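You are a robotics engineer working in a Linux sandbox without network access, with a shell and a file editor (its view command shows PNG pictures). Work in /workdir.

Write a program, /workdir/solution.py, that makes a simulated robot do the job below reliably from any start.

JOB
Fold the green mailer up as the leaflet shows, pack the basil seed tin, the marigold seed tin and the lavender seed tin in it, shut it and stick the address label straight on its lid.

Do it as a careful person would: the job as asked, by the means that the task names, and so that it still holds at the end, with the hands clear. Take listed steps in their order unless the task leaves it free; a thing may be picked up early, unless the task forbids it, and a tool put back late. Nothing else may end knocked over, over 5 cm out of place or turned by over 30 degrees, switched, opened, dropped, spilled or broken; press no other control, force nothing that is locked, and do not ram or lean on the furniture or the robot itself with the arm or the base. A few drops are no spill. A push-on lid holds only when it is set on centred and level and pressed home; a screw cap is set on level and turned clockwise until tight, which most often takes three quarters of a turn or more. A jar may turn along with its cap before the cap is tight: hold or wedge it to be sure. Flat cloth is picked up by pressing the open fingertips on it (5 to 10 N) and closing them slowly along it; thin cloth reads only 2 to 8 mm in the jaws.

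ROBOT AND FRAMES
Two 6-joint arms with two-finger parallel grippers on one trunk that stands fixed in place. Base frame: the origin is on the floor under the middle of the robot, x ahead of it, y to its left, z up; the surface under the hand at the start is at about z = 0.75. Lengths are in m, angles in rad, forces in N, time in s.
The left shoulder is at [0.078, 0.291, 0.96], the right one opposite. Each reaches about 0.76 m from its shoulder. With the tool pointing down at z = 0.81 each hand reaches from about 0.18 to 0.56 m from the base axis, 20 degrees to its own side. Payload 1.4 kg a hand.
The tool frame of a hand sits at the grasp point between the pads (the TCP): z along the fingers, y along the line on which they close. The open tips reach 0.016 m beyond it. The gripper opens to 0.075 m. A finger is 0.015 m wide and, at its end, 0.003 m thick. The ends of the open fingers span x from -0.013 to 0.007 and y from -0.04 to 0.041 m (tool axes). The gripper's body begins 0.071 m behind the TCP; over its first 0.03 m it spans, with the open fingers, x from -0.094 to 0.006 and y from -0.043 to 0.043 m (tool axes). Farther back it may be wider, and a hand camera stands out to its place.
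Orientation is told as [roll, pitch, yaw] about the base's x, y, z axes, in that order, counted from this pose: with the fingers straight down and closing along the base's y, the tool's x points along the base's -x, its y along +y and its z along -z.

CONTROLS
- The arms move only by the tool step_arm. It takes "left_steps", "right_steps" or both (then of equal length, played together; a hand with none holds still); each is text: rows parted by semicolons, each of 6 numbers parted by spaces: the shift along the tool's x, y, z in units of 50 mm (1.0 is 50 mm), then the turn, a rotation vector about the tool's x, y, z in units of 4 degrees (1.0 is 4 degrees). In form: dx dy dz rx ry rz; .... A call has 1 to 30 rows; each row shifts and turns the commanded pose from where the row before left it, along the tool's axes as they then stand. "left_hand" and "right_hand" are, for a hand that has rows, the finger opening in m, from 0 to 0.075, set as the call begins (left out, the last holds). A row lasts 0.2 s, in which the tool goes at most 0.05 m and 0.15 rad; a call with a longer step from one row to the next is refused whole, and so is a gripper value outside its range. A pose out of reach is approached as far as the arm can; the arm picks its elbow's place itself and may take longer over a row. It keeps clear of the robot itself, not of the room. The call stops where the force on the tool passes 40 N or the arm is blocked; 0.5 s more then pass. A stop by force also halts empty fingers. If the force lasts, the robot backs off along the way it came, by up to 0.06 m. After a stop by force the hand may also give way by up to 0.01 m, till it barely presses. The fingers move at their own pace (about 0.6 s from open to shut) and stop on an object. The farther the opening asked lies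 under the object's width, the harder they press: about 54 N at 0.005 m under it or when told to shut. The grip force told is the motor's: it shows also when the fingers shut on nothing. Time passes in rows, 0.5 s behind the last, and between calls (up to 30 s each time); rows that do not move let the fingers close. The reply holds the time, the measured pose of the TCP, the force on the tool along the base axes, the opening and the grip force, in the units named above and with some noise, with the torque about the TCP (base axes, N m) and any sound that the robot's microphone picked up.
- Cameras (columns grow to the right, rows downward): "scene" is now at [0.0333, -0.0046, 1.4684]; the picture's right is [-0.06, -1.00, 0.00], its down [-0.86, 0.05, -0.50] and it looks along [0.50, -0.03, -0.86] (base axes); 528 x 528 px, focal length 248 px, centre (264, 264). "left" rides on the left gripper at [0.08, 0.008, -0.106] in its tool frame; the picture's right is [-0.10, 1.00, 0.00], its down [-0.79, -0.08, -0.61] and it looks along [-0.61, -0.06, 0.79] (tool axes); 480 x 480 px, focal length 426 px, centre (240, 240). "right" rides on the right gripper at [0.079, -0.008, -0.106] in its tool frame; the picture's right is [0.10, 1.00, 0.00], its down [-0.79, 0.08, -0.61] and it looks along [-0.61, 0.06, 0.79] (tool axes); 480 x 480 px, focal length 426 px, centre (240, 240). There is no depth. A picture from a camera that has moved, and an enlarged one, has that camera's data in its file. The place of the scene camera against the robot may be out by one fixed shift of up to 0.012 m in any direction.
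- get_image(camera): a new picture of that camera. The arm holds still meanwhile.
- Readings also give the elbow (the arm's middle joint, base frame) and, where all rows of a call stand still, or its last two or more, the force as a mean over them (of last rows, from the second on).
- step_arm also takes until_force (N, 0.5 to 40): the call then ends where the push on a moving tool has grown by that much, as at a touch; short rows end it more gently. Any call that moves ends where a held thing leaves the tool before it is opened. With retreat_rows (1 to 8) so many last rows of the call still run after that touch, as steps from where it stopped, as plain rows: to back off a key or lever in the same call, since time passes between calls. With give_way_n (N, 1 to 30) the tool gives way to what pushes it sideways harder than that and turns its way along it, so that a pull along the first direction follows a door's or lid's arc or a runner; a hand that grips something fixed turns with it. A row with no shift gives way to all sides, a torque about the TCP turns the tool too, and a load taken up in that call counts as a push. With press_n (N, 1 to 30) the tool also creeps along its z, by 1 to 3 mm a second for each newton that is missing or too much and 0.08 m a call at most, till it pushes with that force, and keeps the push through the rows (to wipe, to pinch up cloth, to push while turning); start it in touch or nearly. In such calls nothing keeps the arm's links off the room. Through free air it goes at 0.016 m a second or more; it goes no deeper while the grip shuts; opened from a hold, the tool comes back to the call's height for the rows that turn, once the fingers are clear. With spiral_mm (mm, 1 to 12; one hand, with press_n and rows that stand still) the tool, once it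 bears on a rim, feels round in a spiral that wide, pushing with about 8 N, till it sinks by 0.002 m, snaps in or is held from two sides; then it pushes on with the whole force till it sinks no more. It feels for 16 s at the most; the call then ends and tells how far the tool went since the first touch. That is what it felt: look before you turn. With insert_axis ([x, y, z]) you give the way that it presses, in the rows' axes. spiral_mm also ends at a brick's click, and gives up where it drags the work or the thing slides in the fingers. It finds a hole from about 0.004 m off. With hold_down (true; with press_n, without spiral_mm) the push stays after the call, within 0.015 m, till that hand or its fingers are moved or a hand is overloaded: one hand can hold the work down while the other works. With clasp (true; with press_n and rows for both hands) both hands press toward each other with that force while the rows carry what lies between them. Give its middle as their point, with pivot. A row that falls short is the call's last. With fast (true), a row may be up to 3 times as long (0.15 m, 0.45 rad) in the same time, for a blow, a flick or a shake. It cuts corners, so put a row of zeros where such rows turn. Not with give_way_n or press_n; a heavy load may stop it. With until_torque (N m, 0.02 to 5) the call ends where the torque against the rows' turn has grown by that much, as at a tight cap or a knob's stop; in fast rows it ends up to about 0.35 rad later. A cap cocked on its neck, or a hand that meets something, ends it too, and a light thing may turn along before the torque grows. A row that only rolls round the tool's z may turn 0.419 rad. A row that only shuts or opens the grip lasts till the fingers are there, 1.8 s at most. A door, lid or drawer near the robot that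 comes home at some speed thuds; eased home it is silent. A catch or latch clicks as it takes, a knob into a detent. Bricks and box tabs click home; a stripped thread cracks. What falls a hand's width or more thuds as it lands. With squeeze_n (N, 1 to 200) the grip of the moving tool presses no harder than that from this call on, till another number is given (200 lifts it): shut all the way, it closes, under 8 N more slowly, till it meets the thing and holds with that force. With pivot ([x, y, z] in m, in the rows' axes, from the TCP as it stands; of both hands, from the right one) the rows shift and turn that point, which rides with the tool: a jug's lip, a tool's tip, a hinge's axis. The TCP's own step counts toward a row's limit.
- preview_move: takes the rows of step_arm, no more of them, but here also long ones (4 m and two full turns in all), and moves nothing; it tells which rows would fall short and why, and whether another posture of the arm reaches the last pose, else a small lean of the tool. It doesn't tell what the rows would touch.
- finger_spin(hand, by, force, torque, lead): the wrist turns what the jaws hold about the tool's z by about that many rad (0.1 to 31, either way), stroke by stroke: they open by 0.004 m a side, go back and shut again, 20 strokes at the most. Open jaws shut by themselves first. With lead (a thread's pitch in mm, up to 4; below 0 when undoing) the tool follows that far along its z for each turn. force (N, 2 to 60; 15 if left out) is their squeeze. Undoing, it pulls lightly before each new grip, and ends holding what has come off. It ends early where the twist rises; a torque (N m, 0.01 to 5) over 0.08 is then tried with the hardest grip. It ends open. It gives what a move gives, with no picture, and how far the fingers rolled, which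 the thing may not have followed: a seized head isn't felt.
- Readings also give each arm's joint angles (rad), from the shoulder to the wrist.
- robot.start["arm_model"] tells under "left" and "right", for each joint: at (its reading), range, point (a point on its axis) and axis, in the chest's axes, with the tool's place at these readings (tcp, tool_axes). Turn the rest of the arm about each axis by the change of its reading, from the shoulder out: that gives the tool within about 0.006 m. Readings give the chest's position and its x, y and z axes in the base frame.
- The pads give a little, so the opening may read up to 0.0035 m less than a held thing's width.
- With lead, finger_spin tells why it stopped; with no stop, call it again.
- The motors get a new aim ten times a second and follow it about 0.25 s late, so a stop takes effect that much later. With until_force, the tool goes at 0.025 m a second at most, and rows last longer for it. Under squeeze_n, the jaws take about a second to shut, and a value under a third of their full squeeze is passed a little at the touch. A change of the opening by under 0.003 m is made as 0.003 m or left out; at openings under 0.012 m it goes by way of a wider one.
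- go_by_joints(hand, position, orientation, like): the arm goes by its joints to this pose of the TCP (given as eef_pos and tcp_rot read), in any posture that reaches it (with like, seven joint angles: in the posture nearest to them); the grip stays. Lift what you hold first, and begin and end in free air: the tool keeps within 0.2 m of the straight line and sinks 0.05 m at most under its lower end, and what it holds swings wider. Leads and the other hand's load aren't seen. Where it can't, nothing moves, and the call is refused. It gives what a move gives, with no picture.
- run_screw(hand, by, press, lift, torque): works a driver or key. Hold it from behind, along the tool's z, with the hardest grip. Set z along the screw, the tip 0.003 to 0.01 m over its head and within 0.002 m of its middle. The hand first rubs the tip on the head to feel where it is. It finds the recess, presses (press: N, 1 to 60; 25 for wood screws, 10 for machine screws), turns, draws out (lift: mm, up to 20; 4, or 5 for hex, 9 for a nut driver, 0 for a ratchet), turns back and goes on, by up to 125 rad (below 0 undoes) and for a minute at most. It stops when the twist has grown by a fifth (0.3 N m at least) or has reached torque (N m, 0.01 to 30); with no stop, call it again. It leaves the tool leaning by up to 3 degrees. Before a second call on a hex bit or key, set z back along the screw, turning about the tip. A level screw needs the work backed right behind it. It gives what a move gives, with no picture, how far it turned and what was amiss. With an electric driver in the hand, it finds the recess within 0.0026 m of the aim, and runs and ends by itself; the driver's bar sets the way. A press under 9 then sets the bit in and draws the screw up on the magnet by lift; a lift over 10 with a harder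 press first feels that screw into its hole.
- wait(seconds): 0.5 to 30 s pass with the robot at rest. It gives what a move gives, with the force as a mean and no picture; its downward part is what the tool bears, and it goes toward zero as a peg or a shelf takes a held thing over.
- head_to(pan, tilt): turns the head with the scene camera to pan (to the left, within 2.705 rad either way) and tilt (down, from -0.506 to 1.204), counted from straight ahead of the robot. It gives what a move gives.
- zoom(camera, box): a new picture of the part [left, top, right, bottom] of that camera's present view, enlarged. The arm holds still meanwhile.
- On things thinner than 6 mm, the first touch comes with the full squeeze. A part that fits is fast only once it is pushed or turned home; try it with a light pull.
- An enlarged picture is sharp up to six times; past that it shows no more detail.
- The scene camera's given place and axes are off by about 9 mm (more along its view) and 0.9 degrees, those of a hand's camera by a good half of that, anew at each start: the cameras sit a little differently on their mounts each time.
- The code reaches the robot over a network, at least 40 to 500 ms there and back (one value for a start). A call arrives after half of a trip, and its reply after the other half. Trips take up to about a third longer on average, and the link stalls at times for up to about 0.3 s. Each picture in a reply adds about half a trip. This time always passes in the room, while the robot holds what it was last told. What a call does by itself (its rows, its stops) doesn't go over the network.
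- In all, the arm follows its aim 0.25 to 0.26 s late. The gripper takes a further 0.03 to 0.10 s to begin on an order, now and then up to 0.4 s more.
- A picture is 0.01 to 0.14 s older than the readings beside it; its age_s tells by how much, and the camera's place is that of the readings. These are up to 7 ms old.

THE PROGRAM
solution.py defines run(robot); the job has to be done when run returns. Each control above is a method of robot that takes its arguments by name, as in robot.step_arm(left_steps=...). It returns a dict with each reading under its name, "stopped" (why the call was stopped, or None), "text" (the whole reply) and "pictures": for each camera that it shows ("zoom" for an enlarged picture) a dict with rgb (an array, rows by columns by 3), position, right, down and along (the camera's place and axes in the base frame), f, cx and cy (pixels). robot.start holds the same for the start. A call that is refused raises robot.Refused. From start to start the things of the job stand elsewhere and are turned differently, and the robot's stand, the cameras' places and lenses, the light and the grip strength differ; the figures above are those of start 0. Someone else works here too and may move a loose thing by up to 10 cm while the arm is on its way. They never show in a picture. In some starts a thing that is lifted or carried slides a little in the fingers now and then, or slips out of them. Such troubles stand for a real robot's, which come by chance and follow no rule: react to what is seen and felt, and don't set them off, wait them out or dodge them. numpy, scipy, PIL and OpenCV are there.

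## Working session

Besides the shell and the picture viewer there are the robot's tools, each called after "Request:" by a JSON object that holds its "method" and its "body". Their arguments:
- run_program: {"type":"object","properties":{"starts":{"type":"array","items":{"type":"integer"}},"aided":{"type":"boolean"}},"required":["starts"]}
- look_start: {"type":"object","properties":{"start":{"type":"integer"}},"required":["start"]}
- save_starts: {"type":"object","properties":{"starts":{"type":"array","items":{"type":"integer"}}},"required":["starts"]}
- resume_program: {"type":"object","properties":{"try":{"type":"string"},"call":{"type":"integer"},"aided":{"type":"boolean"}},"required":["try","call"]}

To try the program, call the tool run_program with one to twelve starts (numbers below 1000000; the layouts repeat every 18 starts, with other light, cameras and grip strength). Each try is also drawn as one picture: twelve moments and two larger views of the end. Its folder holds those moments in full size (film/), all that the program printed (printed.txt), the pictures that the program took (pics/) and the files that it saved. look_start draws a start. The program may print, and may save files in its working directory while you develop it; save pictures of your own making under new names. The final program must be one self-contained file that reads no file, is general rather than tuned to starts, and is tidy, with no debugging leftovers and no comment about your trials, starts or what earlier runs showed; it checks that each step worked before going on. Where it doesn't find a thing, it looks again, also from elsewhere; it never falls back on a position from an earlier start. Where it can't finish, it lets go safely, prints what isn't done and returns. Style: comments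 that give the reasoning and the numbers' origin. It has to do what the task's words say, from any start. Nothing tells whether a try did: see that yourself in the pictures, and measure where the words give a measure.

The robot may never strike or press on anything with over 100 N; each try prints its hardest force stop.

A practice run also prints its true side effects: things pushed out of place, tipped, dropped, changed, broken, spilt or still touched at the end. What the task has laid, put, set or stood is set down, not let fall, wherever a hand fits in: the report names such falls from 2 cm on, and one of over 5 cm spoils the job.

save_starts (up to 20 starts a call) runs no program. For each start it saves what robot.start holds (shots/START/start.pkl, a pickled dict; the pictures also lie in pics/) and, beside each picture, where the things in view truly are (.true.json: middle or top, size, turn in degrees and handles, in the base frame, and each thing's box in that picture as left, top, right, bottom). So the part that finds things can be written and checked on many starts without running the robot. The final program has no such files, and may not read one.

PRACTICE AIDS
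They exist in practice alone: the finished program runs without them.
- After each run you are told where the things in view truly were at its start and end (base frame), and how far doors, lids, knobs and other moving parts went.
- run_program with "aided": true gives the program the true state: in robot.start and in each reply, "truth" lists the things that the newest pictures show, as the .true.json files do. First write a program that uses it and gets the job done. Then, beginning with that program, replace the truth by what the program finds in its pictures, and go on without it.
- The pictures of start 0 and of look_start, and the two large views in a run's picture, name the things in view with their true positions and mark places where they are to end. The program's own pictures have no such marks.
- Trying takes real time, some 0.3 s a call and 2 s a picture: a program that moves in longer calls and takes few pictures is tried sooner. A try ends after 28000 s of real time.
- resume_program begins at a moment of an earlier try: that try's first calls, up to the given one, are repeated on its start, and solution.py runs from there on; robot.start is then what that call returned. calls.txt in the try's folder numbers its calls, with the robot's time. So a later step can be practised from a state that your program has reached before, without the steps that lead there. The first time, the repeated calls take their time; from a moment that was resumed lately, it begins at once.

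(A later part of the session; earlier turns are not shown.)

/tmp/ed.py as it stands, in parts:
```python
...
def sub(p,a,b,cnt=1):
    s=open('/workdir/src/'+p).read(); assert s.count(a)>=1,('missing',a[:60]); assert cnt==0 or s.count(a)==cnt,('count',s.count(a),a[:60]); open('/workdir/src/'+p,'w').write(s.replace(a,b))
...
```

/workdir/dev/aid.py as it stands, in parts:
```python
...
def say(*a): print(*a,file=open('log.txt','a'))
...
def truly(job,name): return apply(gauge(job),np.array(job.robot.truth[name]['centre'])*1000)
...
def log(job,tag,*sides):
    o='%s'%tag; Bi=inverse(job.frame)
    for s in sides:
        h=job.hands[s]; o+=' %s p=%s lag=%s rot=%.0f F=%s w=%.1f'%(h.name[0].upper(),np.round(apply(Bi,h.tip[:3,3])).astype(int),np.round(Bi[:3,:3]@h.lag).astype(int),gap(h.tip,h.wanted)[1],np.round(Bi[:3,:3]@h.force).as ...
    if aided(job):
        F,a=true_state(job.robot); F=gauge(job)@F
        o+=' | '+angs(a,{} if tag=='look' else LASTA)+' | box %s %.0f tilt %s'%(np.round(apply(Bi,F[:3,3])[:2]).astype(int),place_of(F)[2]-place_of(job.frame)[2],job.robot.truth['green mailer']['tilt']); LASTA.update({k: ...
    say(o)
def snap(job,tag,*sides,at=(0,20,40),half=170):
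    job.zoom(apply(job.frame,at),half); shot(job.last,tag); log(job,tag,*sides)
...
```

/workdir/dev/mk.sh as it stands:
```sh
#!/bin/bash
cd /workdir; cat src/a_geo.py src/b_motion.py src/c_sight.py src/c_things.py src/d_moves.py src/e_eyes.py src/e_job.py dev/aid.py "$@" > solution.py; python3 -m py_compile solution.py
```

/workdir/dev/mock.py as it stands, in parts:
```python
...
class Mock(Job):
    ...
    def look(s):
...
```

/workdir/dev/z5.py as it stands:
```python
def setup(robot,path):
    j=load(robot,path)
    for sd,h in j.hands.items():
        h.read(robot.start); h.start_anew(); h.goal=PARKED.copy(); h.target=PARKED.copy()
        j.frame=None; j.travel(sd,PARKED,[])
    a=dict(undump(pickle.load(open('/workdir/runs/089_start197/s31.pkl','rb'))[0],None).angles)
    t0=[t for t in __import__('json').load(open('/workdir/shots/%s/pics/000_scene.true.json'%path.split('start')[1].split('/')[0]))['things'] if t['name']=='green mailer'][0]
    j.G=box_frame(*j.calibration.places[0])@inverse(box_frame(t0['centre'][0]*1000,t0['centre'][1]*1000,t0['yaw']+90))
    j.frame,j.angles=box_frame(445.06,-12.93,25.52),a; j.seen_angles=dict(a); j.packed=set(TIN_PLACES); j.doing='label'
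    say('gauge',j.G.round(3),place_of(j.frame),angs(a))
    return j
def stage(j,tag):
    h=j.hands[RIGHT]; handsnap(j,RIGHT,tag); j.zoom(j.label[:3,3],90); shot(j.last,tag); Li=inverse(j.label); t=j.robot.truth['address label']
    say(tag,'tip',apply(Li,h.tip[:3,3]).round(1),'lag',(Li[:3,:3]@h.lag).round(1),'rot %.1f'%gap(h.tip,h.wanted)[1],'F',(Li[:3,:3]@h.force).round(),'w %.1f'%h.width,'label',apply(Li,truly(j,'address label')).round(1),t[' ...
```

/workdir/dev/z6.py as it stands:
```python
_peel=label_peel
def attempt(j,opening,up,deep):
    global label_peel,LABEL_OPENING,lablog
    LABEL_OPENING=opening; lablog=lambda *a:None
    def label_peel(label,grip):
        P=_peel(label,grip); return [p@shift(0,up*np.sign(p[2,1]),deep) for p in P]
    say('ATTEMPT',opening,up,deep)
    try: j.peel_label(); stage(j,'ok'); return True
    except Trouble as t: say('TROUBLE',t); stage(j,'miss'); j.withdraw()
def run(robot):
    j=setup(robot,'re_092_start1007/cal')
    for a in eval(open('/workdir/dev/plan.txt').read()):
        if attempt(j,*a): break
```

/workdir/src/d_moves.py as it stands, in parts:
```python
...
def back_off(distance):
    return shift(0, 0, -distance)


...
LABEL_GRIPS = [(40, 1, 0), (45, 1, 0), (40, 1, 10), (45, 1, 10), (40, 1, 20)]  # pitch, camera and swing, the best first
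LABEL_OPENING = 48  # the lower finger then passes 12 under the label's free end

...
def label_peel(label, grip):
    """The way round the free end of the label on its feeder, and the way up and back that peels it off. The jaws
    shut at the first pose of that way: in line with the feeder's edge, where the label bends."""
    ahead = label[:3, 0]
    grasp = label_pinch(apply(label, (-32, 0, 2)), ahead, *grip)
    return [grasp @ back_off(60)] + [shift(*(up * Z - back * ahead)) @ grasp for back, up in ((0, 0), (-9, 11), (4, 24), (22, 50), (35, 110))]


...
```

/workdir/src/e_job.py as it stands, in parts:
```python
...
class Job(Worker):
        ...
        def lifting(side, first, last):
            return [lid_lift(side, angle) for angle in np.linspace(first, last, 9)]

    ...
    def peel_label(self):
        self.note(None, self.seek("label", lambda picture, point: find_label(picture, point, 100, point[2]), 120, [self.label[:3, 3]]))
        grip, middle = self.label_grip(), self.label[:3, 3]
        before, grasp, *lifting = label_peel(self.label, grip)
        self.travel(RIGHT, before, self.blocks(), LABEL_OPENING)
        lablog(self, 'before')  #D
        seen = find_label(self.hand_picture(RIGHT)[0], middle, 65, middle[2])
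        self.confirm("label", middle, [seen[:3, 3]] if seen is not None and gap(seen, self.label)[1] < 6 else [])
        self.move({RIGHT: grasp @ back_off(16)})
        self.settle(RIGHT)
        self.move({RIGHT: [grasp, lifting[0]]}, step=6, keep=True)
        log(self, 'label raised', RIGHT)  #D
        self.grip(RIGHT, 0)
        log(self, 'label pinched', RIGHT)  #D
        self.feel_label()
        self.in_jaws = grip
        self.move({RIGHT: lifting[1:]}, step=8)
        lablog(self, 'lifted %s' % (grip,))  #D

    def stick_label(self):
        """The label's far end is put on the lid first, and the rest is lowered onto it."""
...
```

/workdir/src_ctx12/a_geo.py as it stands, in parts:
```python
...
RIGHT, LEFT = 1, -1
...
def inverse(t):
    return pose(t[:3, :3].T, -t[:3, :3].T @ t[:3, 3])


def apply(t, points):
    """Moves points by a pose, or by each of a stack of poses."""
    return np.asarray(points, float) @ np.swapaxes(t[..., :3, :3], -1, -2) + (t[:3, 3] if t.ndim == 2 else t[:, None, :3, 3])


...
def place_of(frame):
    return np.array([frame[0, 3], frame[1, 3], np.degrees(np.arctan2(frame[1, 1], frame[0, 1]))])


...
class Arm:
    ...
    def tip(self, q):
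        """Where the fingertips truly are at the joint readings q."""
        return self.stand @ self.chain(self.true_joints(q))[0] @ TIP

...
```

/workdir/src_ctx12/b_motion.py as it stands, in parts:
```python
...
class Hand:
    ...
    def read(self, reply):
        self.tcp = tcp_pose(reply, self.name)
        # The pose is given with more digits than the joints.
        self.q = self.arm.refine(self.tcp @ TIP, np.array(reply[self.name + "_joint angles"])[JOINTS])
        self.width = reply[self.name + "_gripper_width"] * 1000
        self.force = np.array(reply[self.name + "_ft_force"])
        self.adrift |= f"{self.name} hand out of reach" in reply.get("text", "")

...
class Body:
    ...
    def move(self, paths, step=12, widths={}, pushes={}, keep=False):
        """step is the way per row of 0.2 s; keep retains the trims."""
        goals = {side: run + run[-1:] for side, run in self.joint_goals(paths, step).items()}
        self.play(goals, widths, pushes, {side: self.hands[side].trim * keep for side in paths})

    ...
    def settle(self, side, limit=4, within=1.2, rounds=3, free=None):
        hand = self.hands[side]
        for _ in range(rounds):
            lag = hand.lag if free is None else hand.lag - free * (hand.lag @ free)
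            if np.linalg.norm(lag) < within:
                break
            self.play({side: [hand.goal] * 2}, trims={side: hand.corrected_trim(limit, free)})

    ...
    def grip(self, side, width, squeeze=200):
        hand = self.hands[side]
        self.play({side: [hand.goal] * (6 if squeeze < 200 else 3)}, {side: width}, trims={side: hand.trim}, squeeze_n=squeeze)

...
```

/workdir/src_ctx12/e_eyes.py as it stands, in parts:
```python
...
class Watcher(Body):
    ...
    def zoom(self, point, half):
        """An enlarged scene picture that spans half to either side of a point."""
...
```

```bash
cd /workdir; grep -v "\[m" $(ls -d runs/[01]*_start1007 | tail -1)/log.txt | tail -n +5 | cut -c1-170
```

```text
ATTEMPT 48 -7 5
way 1.00 (40, 1, 0)
confirm label [array([ 2., -1.,  0.])]
label raised R p=[462 -99  78] lag=[0 0 1] rot=1 F=[ 0 -1 -1] w=47.8
label pinched R p=[463 -97  83] lag=[-1 -2 -3] rot=0 F=[ 0 -1 -1] w=0.3
ok tip [-68.9  -0.  103.2] lag [1.2 0.  0.2] rot 0.3 F [-1.  0. -1.] w 0.3 label [-55.2   0.3  83. ] 47 [0.874, 0.942]
```

```bash
cd /workdir; cat > dev/z7.py <<'E'
def run(robot):
    global lablog
    j=setup(robot,'re_092_start1007/cal'); lablog=lambda j,tag:log(j,tag,RIGHT)
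    j.see_lid=lambda p:None
    dev_work1(j)
def dev_work1(j):
    global save
    save=lambda *a:None
    a=dict(j.angles); f=j.frame
    j.look(); j.angles,j.frame=a,f
    j.stick_label(); snap(j,'end',at=(0,0,50),half=110)
    say('label',apply(inverse(j.frame),truly(j,'address label')).round(1),j.robot.truth['address label'],place_of(j.frame))
E
dev/mk.sh dev/z5.py dev/z7.py; (cd /tmp; OMP_NUM_THREADS=1 timeout 900 python3 /workdir/dev/mock.py 17 1 3 5 8 > /tmp/mock1.txt 2>&1 &) 
```

```text
(no output)
```

Request:
{"method": "resume_program", "body": {"try": "092_start1007", "call": 1169, "aided": true}}

```text
start 1007: the program ran to its end; ended at 2275 s after 41 calls; force stops 0; side effects: none; picture: runs/098_start1007/film.png
truly, at the start (base frame, m): green mailer middle [0.482, -0.14, 0.751], turned -115.0 degrees; basil seed tin middle [0.507, 0.204, 0.782], turned -86.0 degrees; green mailer inside top [0.486, -0.142, 0.752], turned -115.0 degrees; marigold seed tin middle [0.512, 0.128, 0.782], turned -86.0 degrees; lavender seed tin middle [0.583, 0.21, 0.782], turned -86.0 degrees; address label middle [0.574, -0.47, 0.825], turned -90.0 degrees; green mailer right front ear middle [0.367, -0.204, 0.751], turned to -0.0 degrees (shut 90.0, open 0.0); green mailer front wall middle [0.412, -0.107, 0.751], turned to 0.0 degrees (shut 90.0, open 0.0); green mailer right outer wall middle [0.435, -0.241, 0.751], turned to -0.0 degrees (shut 90.0, open 0.0); green mailer right wall top middle [0.423, -0.265, 0.751], turned to 0.0 degrees (shut 90.0, open 0.0); green mailer right inner wall middle [0.412, -0.29, 0.751], turned to 0.0 degrees (shut 90.0, open 0.0); green mailer left front ear middle [0.459, -0.011, 0.751], turned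 to -0.0 degrees (shut 90.0, open 0.0); green mailer right back ear middle [0.506, -0.27, 0.751], turned to 0.0 degrees (shut 90.0, open 0.0); green mailer back wall middle [0.553, -0.174, 0.751], turned to -0.0 degrees (shut 90.0, open 0.0); green mailer left outer wall middle [0.53, -0.04, 0.751], turned to -0.0 degrees (shut 90.0, open 0.0); green mailer left wall top middle [0.542, -0.015, 0.751], turned to 0.0 degrees (shut 90.0, open 0.0)
truly, at the end (base frame, m): green mailer middle [0.439, -0.01, 0.751], turned -64.0 degrees; address label middle [0.445, -0.029, 0.8], turned -64.0 degrees; label feeder middle [0.61, -0.47, 0.787], turned -90.0 degrees
truly, parts that move: green mailer right front ear turns from 90 (shut) to 0 (open) degrees: -0 at the start, -0 to -0 on the way, -0 at the end; green mailer front wall turns from 90 (shut) to 0 (open) degrees: 0 at the start, 0 to 89.4 on the way, 89.3 at the end; green mailer right outer wall turns from 90 (shut) to 0 (open) degrees: -0 at the start, -0 to 89.5 on the way, 89.5 at the end; green mailer right wall top turns from 90 (shut) to 0 (open) degrees: 0 at the start, 0 to 95.5 on the way, 95.5 at the end; green mailer right inner wall turns from 90 (shut) to 0 (open) degrees: 0 at the start, 0 to 84.4 on the way, 84.4 at the end; green mailer left front ear turns from 90 (shut) to 0 (open) degrees: -0 at the start, -0 to 89.5 on the way, 89.5 at the end; green mailer right back ear turns from 90 (shut) to 0 (open) degrees: 0 at the start, 0 to 0 on the way, 0 at the end; green mailer back wall turns from 90 (shut) to 0 (open) degrees: -0 at the start, -0 to 91.2 on the way, 91.2 at the end
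```

```bash
cd /workdir; grep -v "\[m" $(ls -d runs/[01]*_start1007 | tail -1)/log.txt | tail -n +5 | cut -c1-270; cat /tmp/mock1.txt; cat dev/off.py | head -30
```

```text
seen [445. -13.  26.] front=89 back=90 lid=75 tuck=109 Rfe=90 Rbe=90 Ro=90 Rt=90 Ri=90 Rw=88 Lfe=90 Lbe=90 Lo=90 Lt=90 Li=90 Lw=92
look |  | box [0 0] -1 tilt 0
OFF [ 0. -0.  1.] back 0(+90) lid 0(+75) tuck 0(+109) front 0(+89) Rw 0(+88) Rfe 0(+90) Rbe 0(+90) Ro 0(+90) Lw 0(+92) Lfe 0(+90) Lbe 0(+90) Lo 0(+90) Rr 0(+180) Lr 0(+180)
way 1.00 (40, 1, 0)
place [445. -13.  26.] 0.97
way 1.00 (40, 1, 0)
before R p=[ 435 -148  111] lag=[2 1 5] rot=1 F=[1 0 1] w=47.8 | Ro=90 Rt=96 Ri=84 Rw=90 | box [0 0] -0 tilt 0
confirm label [array([ 1., -1.,  0.])]
label raised R p=[ 462 -100   87] lag=[0 2 1] rot=1 F=[ 0 -1 -1] w=47.8 |  | box [0 0] -0 tilt 0
label pinched R p=[ 461 -100   86] lag=[1 2 2] rot=1 F=[-1 -2  0] w=0.3 |  | box [0 0] -0 tilt 0
lifted (40, 1, 0) R p=[ 441 -138  187] lag=[1 1 1] rot=0 F=[-1  0 -1] w=0.3 |  | box [0 0] -0 tilt 0
above R p=[ 17  -9 159] lag=[3 2 0] rot=0 F=[ 0  3 -1] w=0.3 | front=89 back=91 lid=91 tuck=88 Lo=90 Lt=95 | box [-1  0] 0 tilt 0
glance 0 | Lfe=90 Li=84 Lw=89 | box [0 0] -0 tilt 0
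close R p=[ 20  -6 125] lag=[0 0 0] rot=0 F=[ 0 -1  0] w=0.3 |  | box [0 0] -0 tilt 0
laid R p=[ 21 -31  63] lag=[-1  0  0] rot=0 F=[1 1 1] w=0.3 |  | box [0 0] -0 tilt 0
drawn R p=[  21 -102  100] lag=[-1  0  2] rot=0 F=[ 1  2 -2] w=14.2 |  | box [0 0] -0 tilt 0
end |  | box [0 0] -0 tilt 0
label [19.7 -2.9 50. ] {'name': 'address label', 'centre': [0.445, -0.029, 0.8], 'size': [0.06, 0.095, 0.0], 'yaw': -64.0, 'tilt': 2, 'foot_top_z': [0.798, 0.802]} [445.06 -12.93  25.52]
17 1516s cpu 69s  frwa C[475 -140 -102] bawa bawa C[484 -144 -10] rifrea rifrea C[415 -114 -10] ribaea ribaea C[400 -128 -8] lefrea lefrea C[400 -160 -2] lebaea lebaea C[428 -162 -2] crriinwa crriinwa rorisiwa C[405 -108 -6] crleinwa crleinwa rolesiwa C[414 -66 -6] lewi lewi C[423 -18 0] riwi riwi C[405 -92 -32] tu tu C[433 -44 -32] pabati pabati pamati palati C[438 -16 24] shli <l 1 [438 -16 24]> shli lilifoantr shli stla <l 1 [438 -16 24]> prlaflli
1 1454s cpu 97s  D[412 -34 28] frwa frwa C[445 56 -80] bawa bawa C[501 48 -38] rifrea rifrea ribaea C[399 -130 -30] lefrea lefrea C[375 -124 -8] lebaea lebaea C[384 -56 -8] crriinwa crriinwa rorisiwa crleinwa rolesiwa lewi riwi C[356 -54 -22] tu tu pabati pamati palati C[413 -2 22] shli <l 1 [413 -2 22]> shli lilifoantr shli stla <l 1 [413 -2 22]> prlaflli
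# offline helpers: library + layouts
exec(open('/workdir/dev/lib.py').read())
sys.path.insert(0,'/workdir/dev')
from chk import LAY,arm_parts,box_parts,env_parts,dist,draw,hand_parts,HN
np.set_printoptions(precision=2,suppress=True,linewidth=200)
def say(*a): pass
CALS={}
def cal(s):
    if s not in CALS:
        d=undump(pickle.load(open('/workdir/runs/075_start%d/cal.pkl'%s,'rb'))[0],None); CALS[s]={sd:h.arm for sd,h in d.hands.items()}
    return CALS[s]
def world(j,k,c=None):
    L=LAY[k]; e=L['edge']; tx,ty=L['tray']; lx,ly=L['label']
    j.arms=cal(c or (27,35,36,40)[k%4]); j.hands={sd:type('H',(),dict(arm=a)) for sd,a in j.arms.items()}
    j.edge=max(e,194); j.frame=box_frame(*L['box']); j.angles=dict.fromkeys(PANELS,0); j.packed=set()
    j.things=dict(tray=block((tx,ty,770),(176,176,42)),feeder=block((lx+24,ly,787),(145,120,76)),leaflet=block((e+484,0,900),(140,1000,400)))
    j.label=pose(p=(lx,ly,825)); return j
def hp(side,T,w): return {n:apply(T,v) for n,v in zip(HN,hand_parts(w,side))}
def check(need,angles,skip=(),lift=np.eye(4)):
    B={k:v for k,v in box_parts(lift,angles).items() if not any(str(x)==k for x in skip)}; H={s:hp(s,*need[s]) for s in need}; o=''
    for s in H: o+=' %s: box %s low %.0f'%(NAME[s][0],dist(H[s],B),min(v[:,2].min() for k,v in H[s].items() if k[0]!='f'))
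    if len(H)==2: o+=' hands %s'%(dist(H[1],H[-1]),)
    print(o)
def why(Pl,place,chosen):
    F=box_frame(*place); o=[]; NM=['pole','plate','tray','feeder','leaflet']
    o.append((1+(apply(F,Pl.footing)[:,0].min()-Pl.edge)/15,'footing'))
    o+=[(.3+Obstacles([b]).distance(apply(F,Pl.card))/20,'card-'+nm) for b,nm in zip(Pl.things.blocks,NM)]
    for p,team in enumerate(chosen):
        A=[]
        for role in team:
```

```bash
cd /workdir; for r in runs/08[4-9]*; do [ -f $r/log.txt ] && grep "^     label" $r/log.txt | tail -1 | sed "s|^|$r|"; done; sed -n '/^PANELS/,/^$/p' src/a_geo.py | head -30; grep -n "FLOOR_Y" src/a_geo.py | head -3
```

```text
runs/084_start109     label [16.  0. 50.] yaw 1 tilt 2 [0.798, 0.802]
runs/084_start111     label [19. -0. 50.] yaw 0 tilt 2 [0.798, 0.802]
runs/085_start134     label [22. -2. 50.] yaw 0 tilt 2 [0.798, 0.803]
runs/086_start154     label [22.  3. 50.] yaw -1 tilt 2 [0.798, 0.802]
runs/086_start156     label [23.  1. 50.] yaw 0 tilt 2 [0.798, 0.802]
runs/086_start159     label [21.  1. 50.] yaw 0 tilt 2 [0.798, 0.803]
runs/086_start160     label [19.  7. 50.] yaw 1 tilt 2 [0.798, 0.803]
runs/087_start168     label [22.  5. 50.] yaw 0 tilt 2 [0.798, 0.803]
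runs/087_start173     label [24.  5. 50.] yaw -1 tilt 2 [0.798, 0.803]
runs/088_start164     label [23.  4. 50.] yaw -1 tilt 2 [0.798, 0.802]
runs/088_start169     label [24.  2. 50.] yaw -1 tilt 2 [0.798, 0.803]
runs/088_start185     label [20.  4. 50.] yaw 0 tilt 2 [0.798, 0.802]
runs/089_start197     label [22.  2. 50.] yaw 0 tilt 2 [0.798, 0.802]
runs/089_start204     label [25.  3. 50.] yaw -1 tilt 2 [0.798, 0.802]
runs/089_start207     label [21. -1. 50.] yaw 1 tilt 2 [0.798, 0.803]
runs/089_start212     label [24. -2. 50.] yaw -1 tilt 2 [0.798, 0.802]
PANELS = mailer_panels()

124:FLOOR_X, FLOOR_Y = 85.75, 53.5  # creases of the side walls, and of the front and back walls
141:        "floor": (None, None, None, both_halves([(FLOOR_X, -FLOOR_Y), (FLOOR_X, FLOOR_Y)])),
142:        "front": ("floor", (0, -FLOOR_Y), -X, both_halves([(EAR_X, -103.0), (EAR_X, -FLOOR_Y)])),
```

```bash
cd /workdir; python3 - <<'E'
import cv2,glob
f=sorted(glob.glob('runs/098_start1007/pics/*zoom.png'))[-1]; cv2.imwrite('view/a.png',cv2.imread(f))
E
```

```text
(no output)
```

View /workdir/view/a.png

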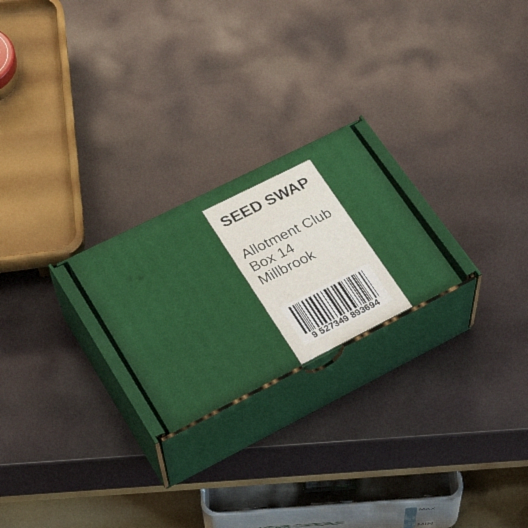

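```bash
cd /workdir; cat dev/ends.py; python3 dev/ends.py 091; cp view/a.png view/b.png; python3 dev/ends.py 092
```

```text
exec(open('/workdir/dev/lib.py').read())
ims=[]
for d in sorted(glob.glob('/workdir/runs/%s_*'%sys.argv[1])):
    F=sorted(glob.glob(d+'/pics/*.png'),key=lambda p:int(p.split('/')[-1].split('_')[0]))
    L=[i for i,f in enumerate(F) if f.endswith('left.png') and i>60]; R=[i for i,f in enumerate(F) if f.endswith('right.png')]
    aside=[i for i in L if i<R[-1]][-1]
    for i in (aside-4,L[-1],L[-1]-1):
        im=cv2.imread(F[i])[...,::-1].astype(np.float32); im=np.uint8(np.clip(255*(im/255)**.7,0,255)).copy(); cv2.putText(im,d.split('start')[-1]+' '+F[i].split('/')[-1],(3,18),0,.6,(255,255,0),2); ims.append(im)
n=len(ims)//3
sheet([ims[3*k+j] for j in range(3) for k in range(n)],cols=n,size=380)
```

View /workdir/view/a.png

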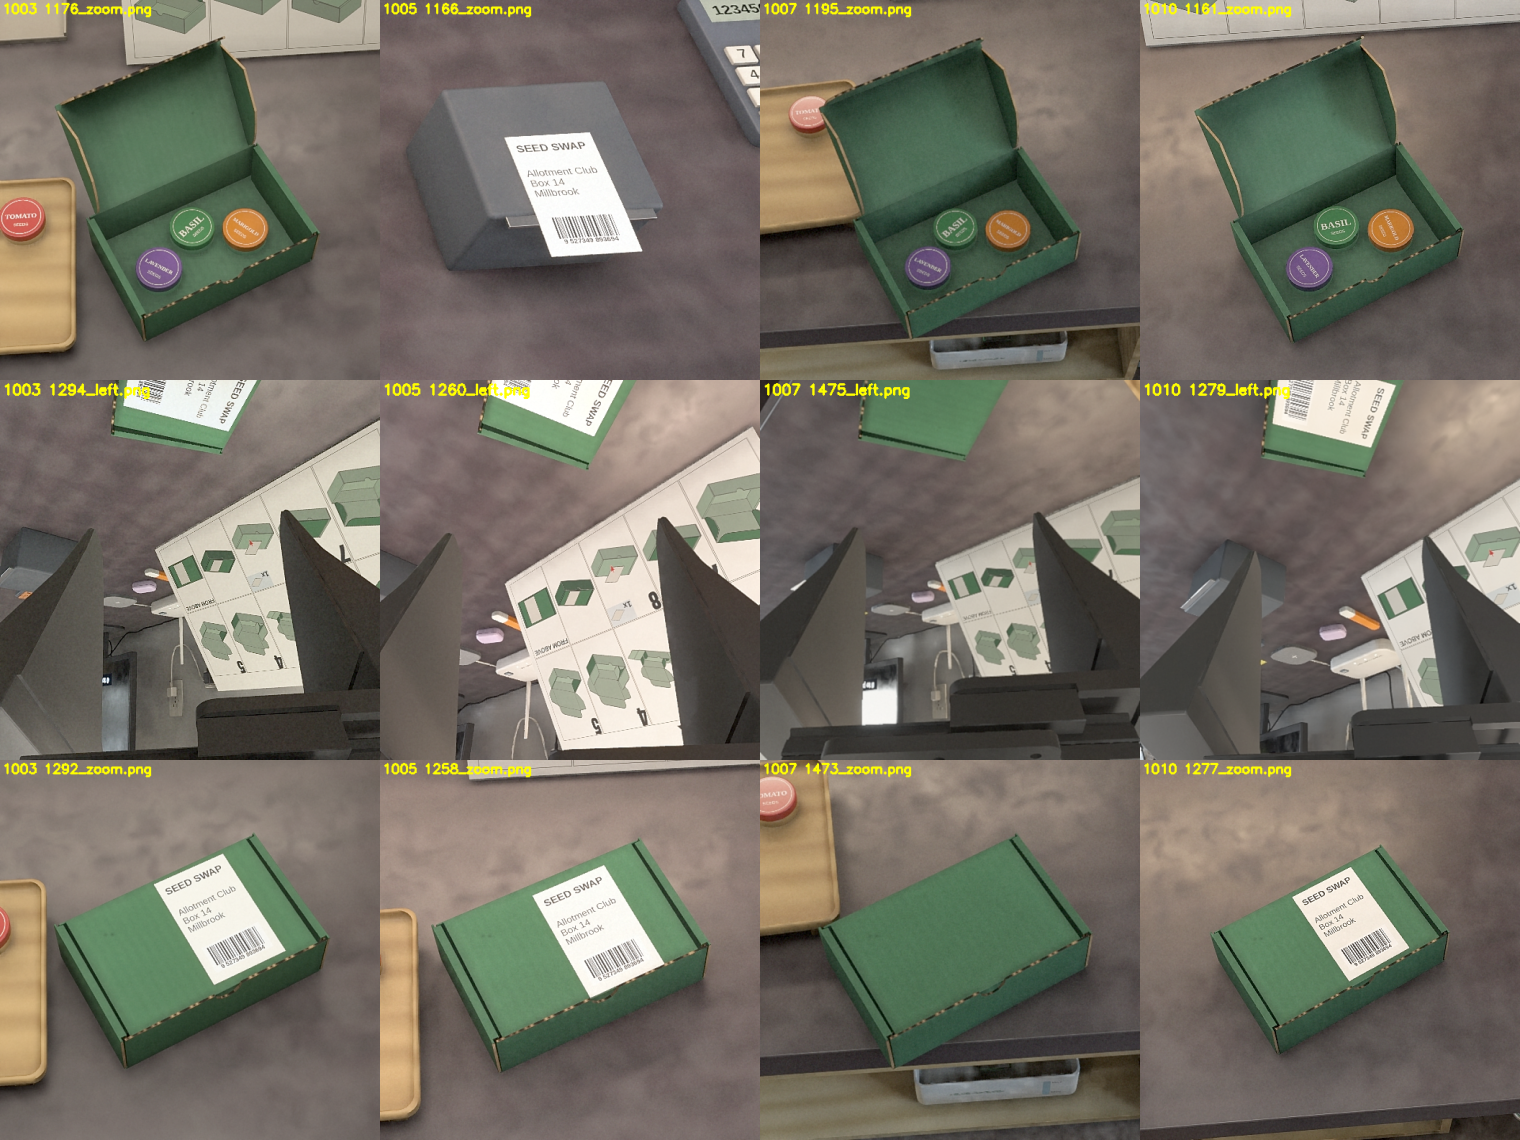

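View /workdir/view/b.png

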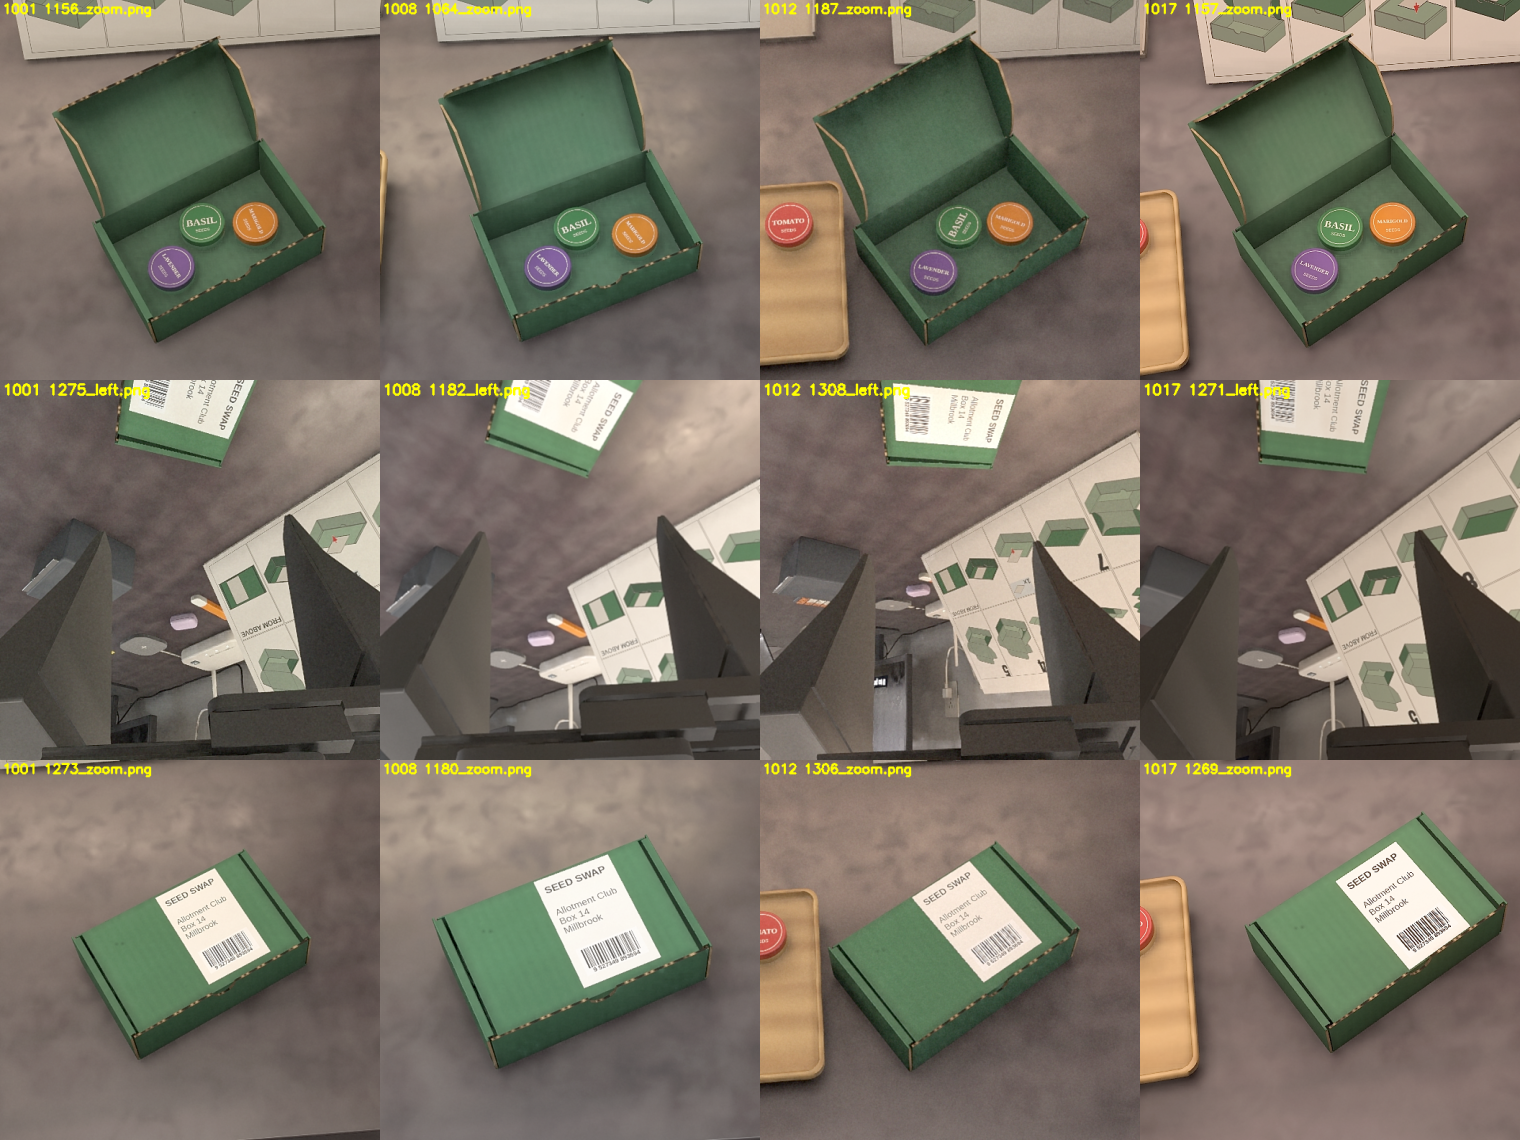

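```bash
cd /workdir; cat /tmp/mock1.txt | cut -c1-60,500-; cat > /tmp/e2.py <<'E'
exec(open('/workdir/dev/ed.py').read())
sub('e_job.py','''        self.move({RIGHT: grasp @ back_off(16)})
        self.settle(RIGHT)
        self.move({RIGHT: [grasp, lifting[0]]}, step=6, keep=True)
''','''        self.move({RIGHT: grasp}, step=8)
        self.settle(RIGHT)
        log(self, 'label in', RIGHT)  #D
        self.grip(RIGHT, 24)
        self.move({RIGHT: lifting[0]}, step=4, keep=True)
''',1)
sub('d_moves.py','''    """The way round the free end of the label on its feeder, and the way up and back that peels it off. The jaws
    shut at the first pose of that way: in line with the feeder's edge, where the label bends."""''','''    """The way round the free end of the label on its feeder, and the way up and back that peels it off. That end sticks
    to the lower finger, so the way first follows its arc about the feeder's edge, until it lies in line with the jaws."""''',1)
sub('d_moves.py','(-32, 0, 2)','(-31, 0, -5)',1)
sub('d_moves.py','((0, 0), (-9, 11), (4, 24), (22, 50), (35, 110))','((0, 0), (-6, 17), (5, 31), (23, 57), (36, 117))',1)
sub('d_moves.py','[grasp @ back_off(60)] + [shift','[grasp @ back_off(65)] + [shift',1)
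sub('d_moves.py',"# the lower finger then passes 12 under the label's free end","# each finger then clears the label by 17 on the way in",1)
E
python3 /tmp/e2.py; python3 - <<'E'
s=open('/workdir/dev/z5.py').read()
s=s.replace("t['tilt'],t['foot_top_z'])","t['tilt'],'free %.1f'%(47.5+np.linalg.norm((truly(j,'address label')-h.tip[:3,3])[::2])))")
open('/workdir/dev/z5.py','w').write(s)
E
echo "[(48,0,0)]" > dev/plan.txt; dev/mk.sh dev/z5.py dev/z6.py
```

```text
17 1516s cpu 69s  frwa C[475 -140 -102] bawa bawa C[484 -144
1 1454s cpu 97s  D[412 -34 28] frwa frwa C[445 56 -80] bawa 
3 1493s cpu 70s  frwa C[462 4 -74] bawa bawa C[476 -54 2] ri
5 1484s cpu 65s  frwa C[435 -92 -84] bawa bawa C[492 -150 -1
```

Request:
{"method": "resume_program", "body": {"try": "092_start1007", "call": 1169, "aided": true}}

```text
start 1007: the program ran to its end; ended at 2230 s after 17 calls; force stops 0; side effects: sp label is still touched; picture: runs/099_start1007/film.png
truly, at the start (base frame, m): green mailer middle [0.482, -0.14, 0.751], turned -115.0 degrees; basil seed tin middle [0.507, 0.204, 0.782], turned -86.0 degrees; green mailer inside top [0.486, -0.142, 0.752], turned -115.0 degrees; marigold seed tin middle [0.512, 0.128, 0.782], turned -86.0 degrees; lavender seed tin middle [0.583, 0.21, 0.782], turned -86.0 degrees; address label middle [0.574, -0.47, 0.825], turned -90.0 degrees; green mailer right front ear middle [0.367, -0.204, 0.751], turned to -0.0 degrees (shut 90.0, open 0.0); green mailer front wall middle [0.412, -0.107, 0.751], turned to 0.0 degrees (shut 90.0, open 0.0); green mailer right outer wall middle [0.435, -0.241, 0.751], turned to -0.0 degrees (shut 90.0, open 0.0); green mailer right wall top middle [0.423, -0.265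, 0.751], turned to 0.0 degrees (shut 90.0, open 0.0); green mailer right inner wall middle [0.412, -0.29, 0.751], turned to 0.0 degrees (shut 90.0, open 0.0); green mailer left front ear middle [0.459, -0.011, 0.751], turned to -0.0 degrees (shut 90.0, open 0.0); green mailer right back ear middle [0.506, -0.27, 0.751], turned to 0.0 degrees (shut 90.0, open 0.0); green mailer back wall middle [0.553, -0.174, 0.751], turned to -0.0 degrees (shut 90.0, open 0.0); green mailer left outer wall middle [0.53, -0.04, 0.751], turned to -0.0 degrees (shut 90.0, open 0.0); green mailer left wall top middle [0.542, -0.015, 0.751], turned to 0.0 degrees (shut 90.0, open 0.0)
truly, at the end (base frame, m): address label middle [0.526, -0.47, 0.91], turned -90.0 degrees; label feeder middle [0.61, -0.47, 0.787], turned -90.0 degrees; calculator one key middle [0.687, -0.694, 0.766], slid to -0.0 (shut 0.0, open 0.002); calculator four key middle [0.708, -0.694, 0.766], slid to -0.0 (shut 0.0, open 0.002); calculator seven key middle [0.729, -0.694, 0.766], slid to -0.0 (shut 0.0, open 0.002); calculator eight key middle [0.729, -0.718, 0.766], slid to -0.0 (shut 0.0, open 0.002); calculator middle [0.725, -0.73, 0.757], turned -90.0 degrees; green mailer right wall top middle [0.476, -0.085, 0.801], turned to 95.5 degrees (shut 90.0, open 0.0); green mailer right outer wall middle [0.477, -0.087, 0.776], turned to 89.5 degrees (shut 90.0, open 0.0); green mailer right inner wall middle [0.475, -0.082, 0.776], turned to 84.4 degrees (shut 90.0, open 0.0); green mailer right lid wing middle [0.472, -0.079, 0.78], turned to 90.3 degrees (shut 90.0, open 0.0); earbud case middle [0.88, -0.53, 0.762], turned -120.0 degrees; highlighter middle [0.89, -0.455, 0.757], turned 176.0 degrees
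truly, parts that move: green mailer right front ear turns from 90 (shut) to 0 (open) degrees: -0 at the start, -0 to -0 on the way, -0 at the end; green mailer front wall turns from 90 (shut) to 0 (open) degrees: 0 at the start, 0 to 0 on the way, 0 at the end; green mailer right outer wall turns from 90 (shut) to 0 (open) degrees: -0 at the start, -0 to 89.5 on the way, 89.5 at the end; green mailer right wall top turns from 90 (shut) to 0 (open) degrees: 0 at the start, 0 to 95.5 on the way, 95.5 at the end; green mailer right inner wall turns from 90 (shut) to 0 (open) degrees: 0 at the start, 0 to 84.4 on the way, 84.4 at the end; green mailer left front ear turns from 90 (shut) to 0 (open) degrees: -0 at the start, -0 to -0 on the way, -0 at the end; green mailer right back ear turns from 90 (shut) to 0 (open) degrees: 0 at the start, 0 to 0 on the way, 0 at the end; green mailer back wall turns from 90 (shut) to 0 (open) degrees: -0 at the start, -0 to -0 on the way, -0 at the end
```

```bash
cd /workdir; grep -v "\[m" $(ls -d runs/[01]*_start1007 | tail -1)/log.txt | tail -n +5 | cut -c1-170; echo "[(48,6,0)]" > dev/plan.txt
```

```text
ATTEMPT 48 0 0
way 1.00 (40, 1, 0)
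confirm label [array([ 1., -1.,  0.])]
label in R p=[ 458 -104   71] lag=[ 1 -2 -1] rot=1 F=[-1 -2  1] w=47.8
label raised R p=[ 459 -100   86] lag=[2 0 1] rot=0 F=[ 0 -1 -1] w=23.8
label pinched R p=[ 460 -100   89] lag=[ 1  0 -2] rot=1 F=[ 0 -2  0] w=0.3
ok tip [-69.2   0.7 110.3] lag [ 2.2 -0.7  1.7] rot 0.6 F [ 0.  0. -2.] w 0.3 label [-50.2  -1.7  85. ] 48 free 79.1
```

Request:
{"method": "resume_program", "body": {"try": "092_start1007", "call": 1169, "aided": true}}

```text
start 1007: the program ran to its end; ended at 2229 s after 16 calls; force stops 0; side effects: sp label is still touched; picture: runs/100_start1007/film.png
truly, at the start (base frame, m): green mailer middle [0.482, -0.14, 0.751], turned -115.0 degrees; basil seed tin middle [0.507, 0.204, 0.782], turned -86.0 degrees; green mailer inside top [0.486, -0.142, 0.752], turned -115.0 degrees; marigold seed tin middle [0.512, 0.128, 0.782], turned -86.0 degrees; lavender seed tin middle [0.583, 0.21, 0.782], turned -86.0 degrees; address label middle [0.574, -0.47, 0.825], turned -90.0 degrees; green mailer right front ear middle [0.367, -0.204, 0.751], turned to -0.0 degrees (shut 90.0, open 0.0); green mailer front wall middle [0.412, -0.107, 0.751], turned to 0.0 degrees (shut 90.0, open 0.0); green mailer right outer wall middle [0.435, -0.241, 0.751], turned to -0.0 degrees (shut 90.0, open 0.0); green mailer right wall top middle [0.423, -0.265, 0.751], turned to 0.0 degrees (shut 90.0, open 0.0); green mailer right inner wall middle [0.412, -0.29, 0.751], turned to 0.0 degrees (shut 90.0, open 0.0); green mailer left front ear middle [0.459, -0.011, 0.751], turned to -0.0 degrees (shut 90.0, open 0.0); green mailer right back ear middle [0.506, -0.27, 0.751], turned to 0.0 degrees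 (shut 90.0, open 0.0); green mailer back wall middle [0.553, -0.174, 0.751], turned to -0.0 degrees (shut 90.0, open 0.0); green mailer left outer wall middle [0.53, -0.04, 0.751], turned to -0.0 degrees (shut 90.0, open 0.0); green mailer left wall top middle [0.542, -0.015, 0.751], turned to 0.0 degrees (shut 90.0, open 0.0)
truly, at the end (base frame, m): address label middle [0.532, -0.47, 0.916], turned -90.0 degrees; label feeder middle [0.61, -0.47, 0.787], turned -90.0 degrees; calculator zero key middle [0.666, -0.694, 0.766], slid to -0.0 (shut 0.0, open 0.002); calculator four key middle [0.708, -0.694, 0.766], slid to -0.0 (shut 0.0, open 0.002); calculator seven key middle [0.729, -0.694, 0.766], slid to -0.0 (shut 0.0, open 0.002); calculator eight key middle [0.729, -0.718, 0.766], slid to -0.0 (shut 0.0, open 0.002); calculator middle [0.725, -0.73, 0.757], turned -90.0 degrees; green mailer right wall top middle [0.476, -0.085, 0.801], turned to 95.5 degrees (shut 90.0, open 0.0); green mailer right outer wall middle [0.477, -0.087, 0.776], turned to 89.5 degrees (shut 90.0, open 0.0); green mailer right inner wall middle [0.475, -0.082, 0.776], turned to 84.4 degrees (shut 90.0, open 0.0); green mailer right lid wing middle [0.472, -0.079, 0.78], turned to 90.3 degrees (shut 90.0, open 0.0); earbud case middle [0.88, -0.53, 0.762], turned -120.0 degrees; highlighter middle [0.89, -0.455, 0.757], turned 176.0 degrees
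truly, parts that move: green mailer right front ear turns from 90 (shut) to 0 (open) degrees: -0 at the start, -0 to -0 on the way, -0 at the end; green mailer front wall turns from 90 (shut) to 0 (open) degrees: 0 at the start, 0 to 0 on the way, 0 at the end; green mailer right outer wall turns from 90 (shut) to 0 (open) degrees: -0 at the start, -0 to 89.5 on the way, 89.5 at the end; green mailer right wall top turns from 90 (shut) to 0 (open) degrees: 0 at the start, 0 to 95.5 on the way, 95.5 at the end; green mailer right inner wall turns from 90 (shut) to 0 (open) degrees: 0 at the start, 0 to 84.4 on the way, 84.4 at the end; green mailer left front ear turns from 90 (shut) to 0 (open) degrees: -0 at the start, -0 to -0 on the way, -0 at the end; green mailer right back ear turns from 90 (shut) to 0 (open) degrees: 0 at the start, 0 to 0 on the way, 0 at the end; green mailer back wall turns from 90 (shut) to 0 (open) degrees: -0 at the start, -0 to -0 on the way, -0 at the end
```

```bash
cd /workdir; grep -v "\[m" $(ls -d runs/[01]*_start1007 | tail -1)/log.txt | tail -n +5 | cut -c1-170; echo "[(48,-6,0)]" > dev/plan.txt
```

```text
ATTEMPT 48 6 0
way 1.00 (40, 1, 0)
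confirm label [array([ 1., -1.,  0.])]
label in R p=[ 459 -102   74] lag=[1 1 0] rot=1 F=[ 0  0 -1] w=47.8
label raised R p=[461 -98  91] lag=[2 2 1] rot=1 F=[ 0 -1  0] w=23.8
label pinched R p=[459 -99  90] lag=[4 2 2] rot=2 F=[ 0 -1  0] w=0.3
ok tip [-64.6   0.6 115.8] lag [ 1.5 -0.6  0.8] rot 0.3 F [-1.  0. -1.] w 0.3 label [-44.2  -1.8  91. ] 47 free 79.6
```

Request:
{"method": "resume_program", "body": {"try": "092_start1007", "call": 1169, "aided": true}}

```text
start 1007: the program ran to its end; ended at 2230 s after 17 calls; force stops 0; side effects: sp label is still touched; picture: runs/101_start1007/film.png
truly, at the start (base frame, m): green mailer middle [0.482, -0.14, 0.751], turned -115.0 degrees; basil seed tin middle [0.507, 0.204, 0.782], turned -86.0 degrees; green mailer inside top [0.486, -0.142, 0.752], turned -115.0 degrees; marigold seed tin middle [0.512, 0.128, 0.782], turned -86.0 degrees; lavender seed tin middle [0.583, 0.21, 0.782], turned -86.0 degrees; address label middle [0.574, -0.47, 0.825], turned -90.0 degrees; green mailer right front ear middle [0.367, -0.204, 0.751], turned to -0.0 degrees (shut 90.0, open 0.0); green mailer front wall middle [0.412, -0.107, 0.751], turned to 0.0 degrees (shut 90.0, open 0.0); green mailer right outer wall middle [0.435, -0.241, 0.751], turned to -0.0 degrees (shut 90.0, open 0.0); green mailer right wall top middle [0.423, -0.265, 0.751], turned to 0.0 degrees (shut 90.0, open 0.0); green mailer right inner wall middle [0.412, -0.29, 0.751], turned to 0.0 degrees (shut 90.0, open 0.0); green mailer left front ear middle [0.459, -0.011, 0.751], turned to -0.0 degrees (shut 90.0, open 0.0); green mailer right back ear middle [0.506, -0.27, 0.751], turned to 0.0 degrees (shut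 90.0, open 0.0); green mailer back wall middle [0.553, -0.174, 0.751], turned to -0.0 degrees (shut 90.0, open 0.0); green mailer left outer wall middle [0.53, -0.04, 0.751], turned to -0.0 degrees (shut 90.0, open 0.0); green mailer left wall top middle [0.542, -0.015, 0.751], turned to 0.0 degrees (shut 90.0, open 0.0)
truly, at the end (base frame, m): address label middle [0.522, -0.468, 0.907], turned -90.0 degrees; label feeder middle [0.61, -0.47, 0.787], turned -90.0 degrees; calculator one key middle [0.687, -0.694, 0.766], slid to -0.0 (shut 0.0, open 0.002); calculator four key middle [0.708, -0.694, 0.766], slid to -0.0 (shut 0.0, open 0.002); calculator seven key middle [0.729, -0.694, 0.766], slid to -0.0 (shut 0.0, open 0.002); calculator eight key middle [0.729, -0.718, 0.766], slid to -0.0 (shut 0.0, open 0.002); calculator middle [0.725, -0.73, 0.757], turned -90.0 degrees; green mailer right wall top middle [0.476, -0.085, 0.801], turned to 95.5 degrees (shut 90.0, open 0.0); green mailer right outer wall middle [0.477, -0.087, 0.776], turned to 89.5 degrees (shut 90.0, open 0.0); green mailer right inner wall middle [0.475, -0.082, 0.776], turned to 84.4 degrees (shut 90.0, open 0.0); green mailer right lid wing middle [0.472, -0.079, 0.78], turned to 90.3 degrees (shut 90.0, open 0.0); earbud case middle [0.88, -0.53, 0.762], turned -120.0 degrees; highlighter middle [0.89, -0.455, 0.757], turned 176.0 degrees
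truly, parts that move: green mailer right front ear turns from 90 (shut) to 0 (open) degrees: -0 at the start, -0 to -0 on the way, -0 at the end; green mailer front wall turns from 90 (shut) to 0 (open) degrees: 0 at the start, 0 to 0 on the way, 0 at the end; green mailer right outer wall turns from 90 (shut) to 0 (open) degrees: -0 at the start, -0 to 89.5 on the way, 89.5 at the end; green mailer right wall top turns from 90 (shut) to 0 (open) degrees: 0 at the start, 0 to 95.5 on the way, 95.5 at the end; green mailer right inner wall turns from 90 (shut) to 0 (open) degrees: 0 at the start, 0 to 84.4 on the way, 84.4 at the end; green mailer left front ear turns from 90 (shut) to 0 (open) degrees: -0 at the start, -0 to -0 on the way, -0 at the end; green mailer right back ear turns from 90 (shut) to 0 (open) degrees: 0 at the start, 0 to 0 on the way, 0 at the end; green mailer back wall turns from 90 (shut) to 0 (open) degrees: -0 at the start, -0 to -0 on the way, -0 at the end
```

```bash
cd /workdir; grep -v "\[m" $(ls -d runs/[01]*_start1007 | tail -1)/log.txt | tail -n +5 | cut -c1-170
```

```text
ATTEMPT 48 -6 0
way 1.00 (40, 1, 0)
confirm label [array([ 2., -1.,  0.])]
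label in R p=[ 458 -107   68] lag=[-1 -1 -3] rot=1 F=[0 0 0] w=47.8
label raised R p=[ 459 -104   81] lag=[0 0 1] rot=0 F=[ 0  0 -2] w=23.8
label pinched R p=[ 460 -102   88] lag=[-1 -2 -6] rot=1 F=[ 0  0 -1] w=0.3
ok tip [-72.9   0.4 106.1] lag [ 2.  -0.5  1.3] rot 0.3 F [ 0.  2. -2.] w 0.3 label [-54.2   0.3  82. ] 48 free 78.0
```

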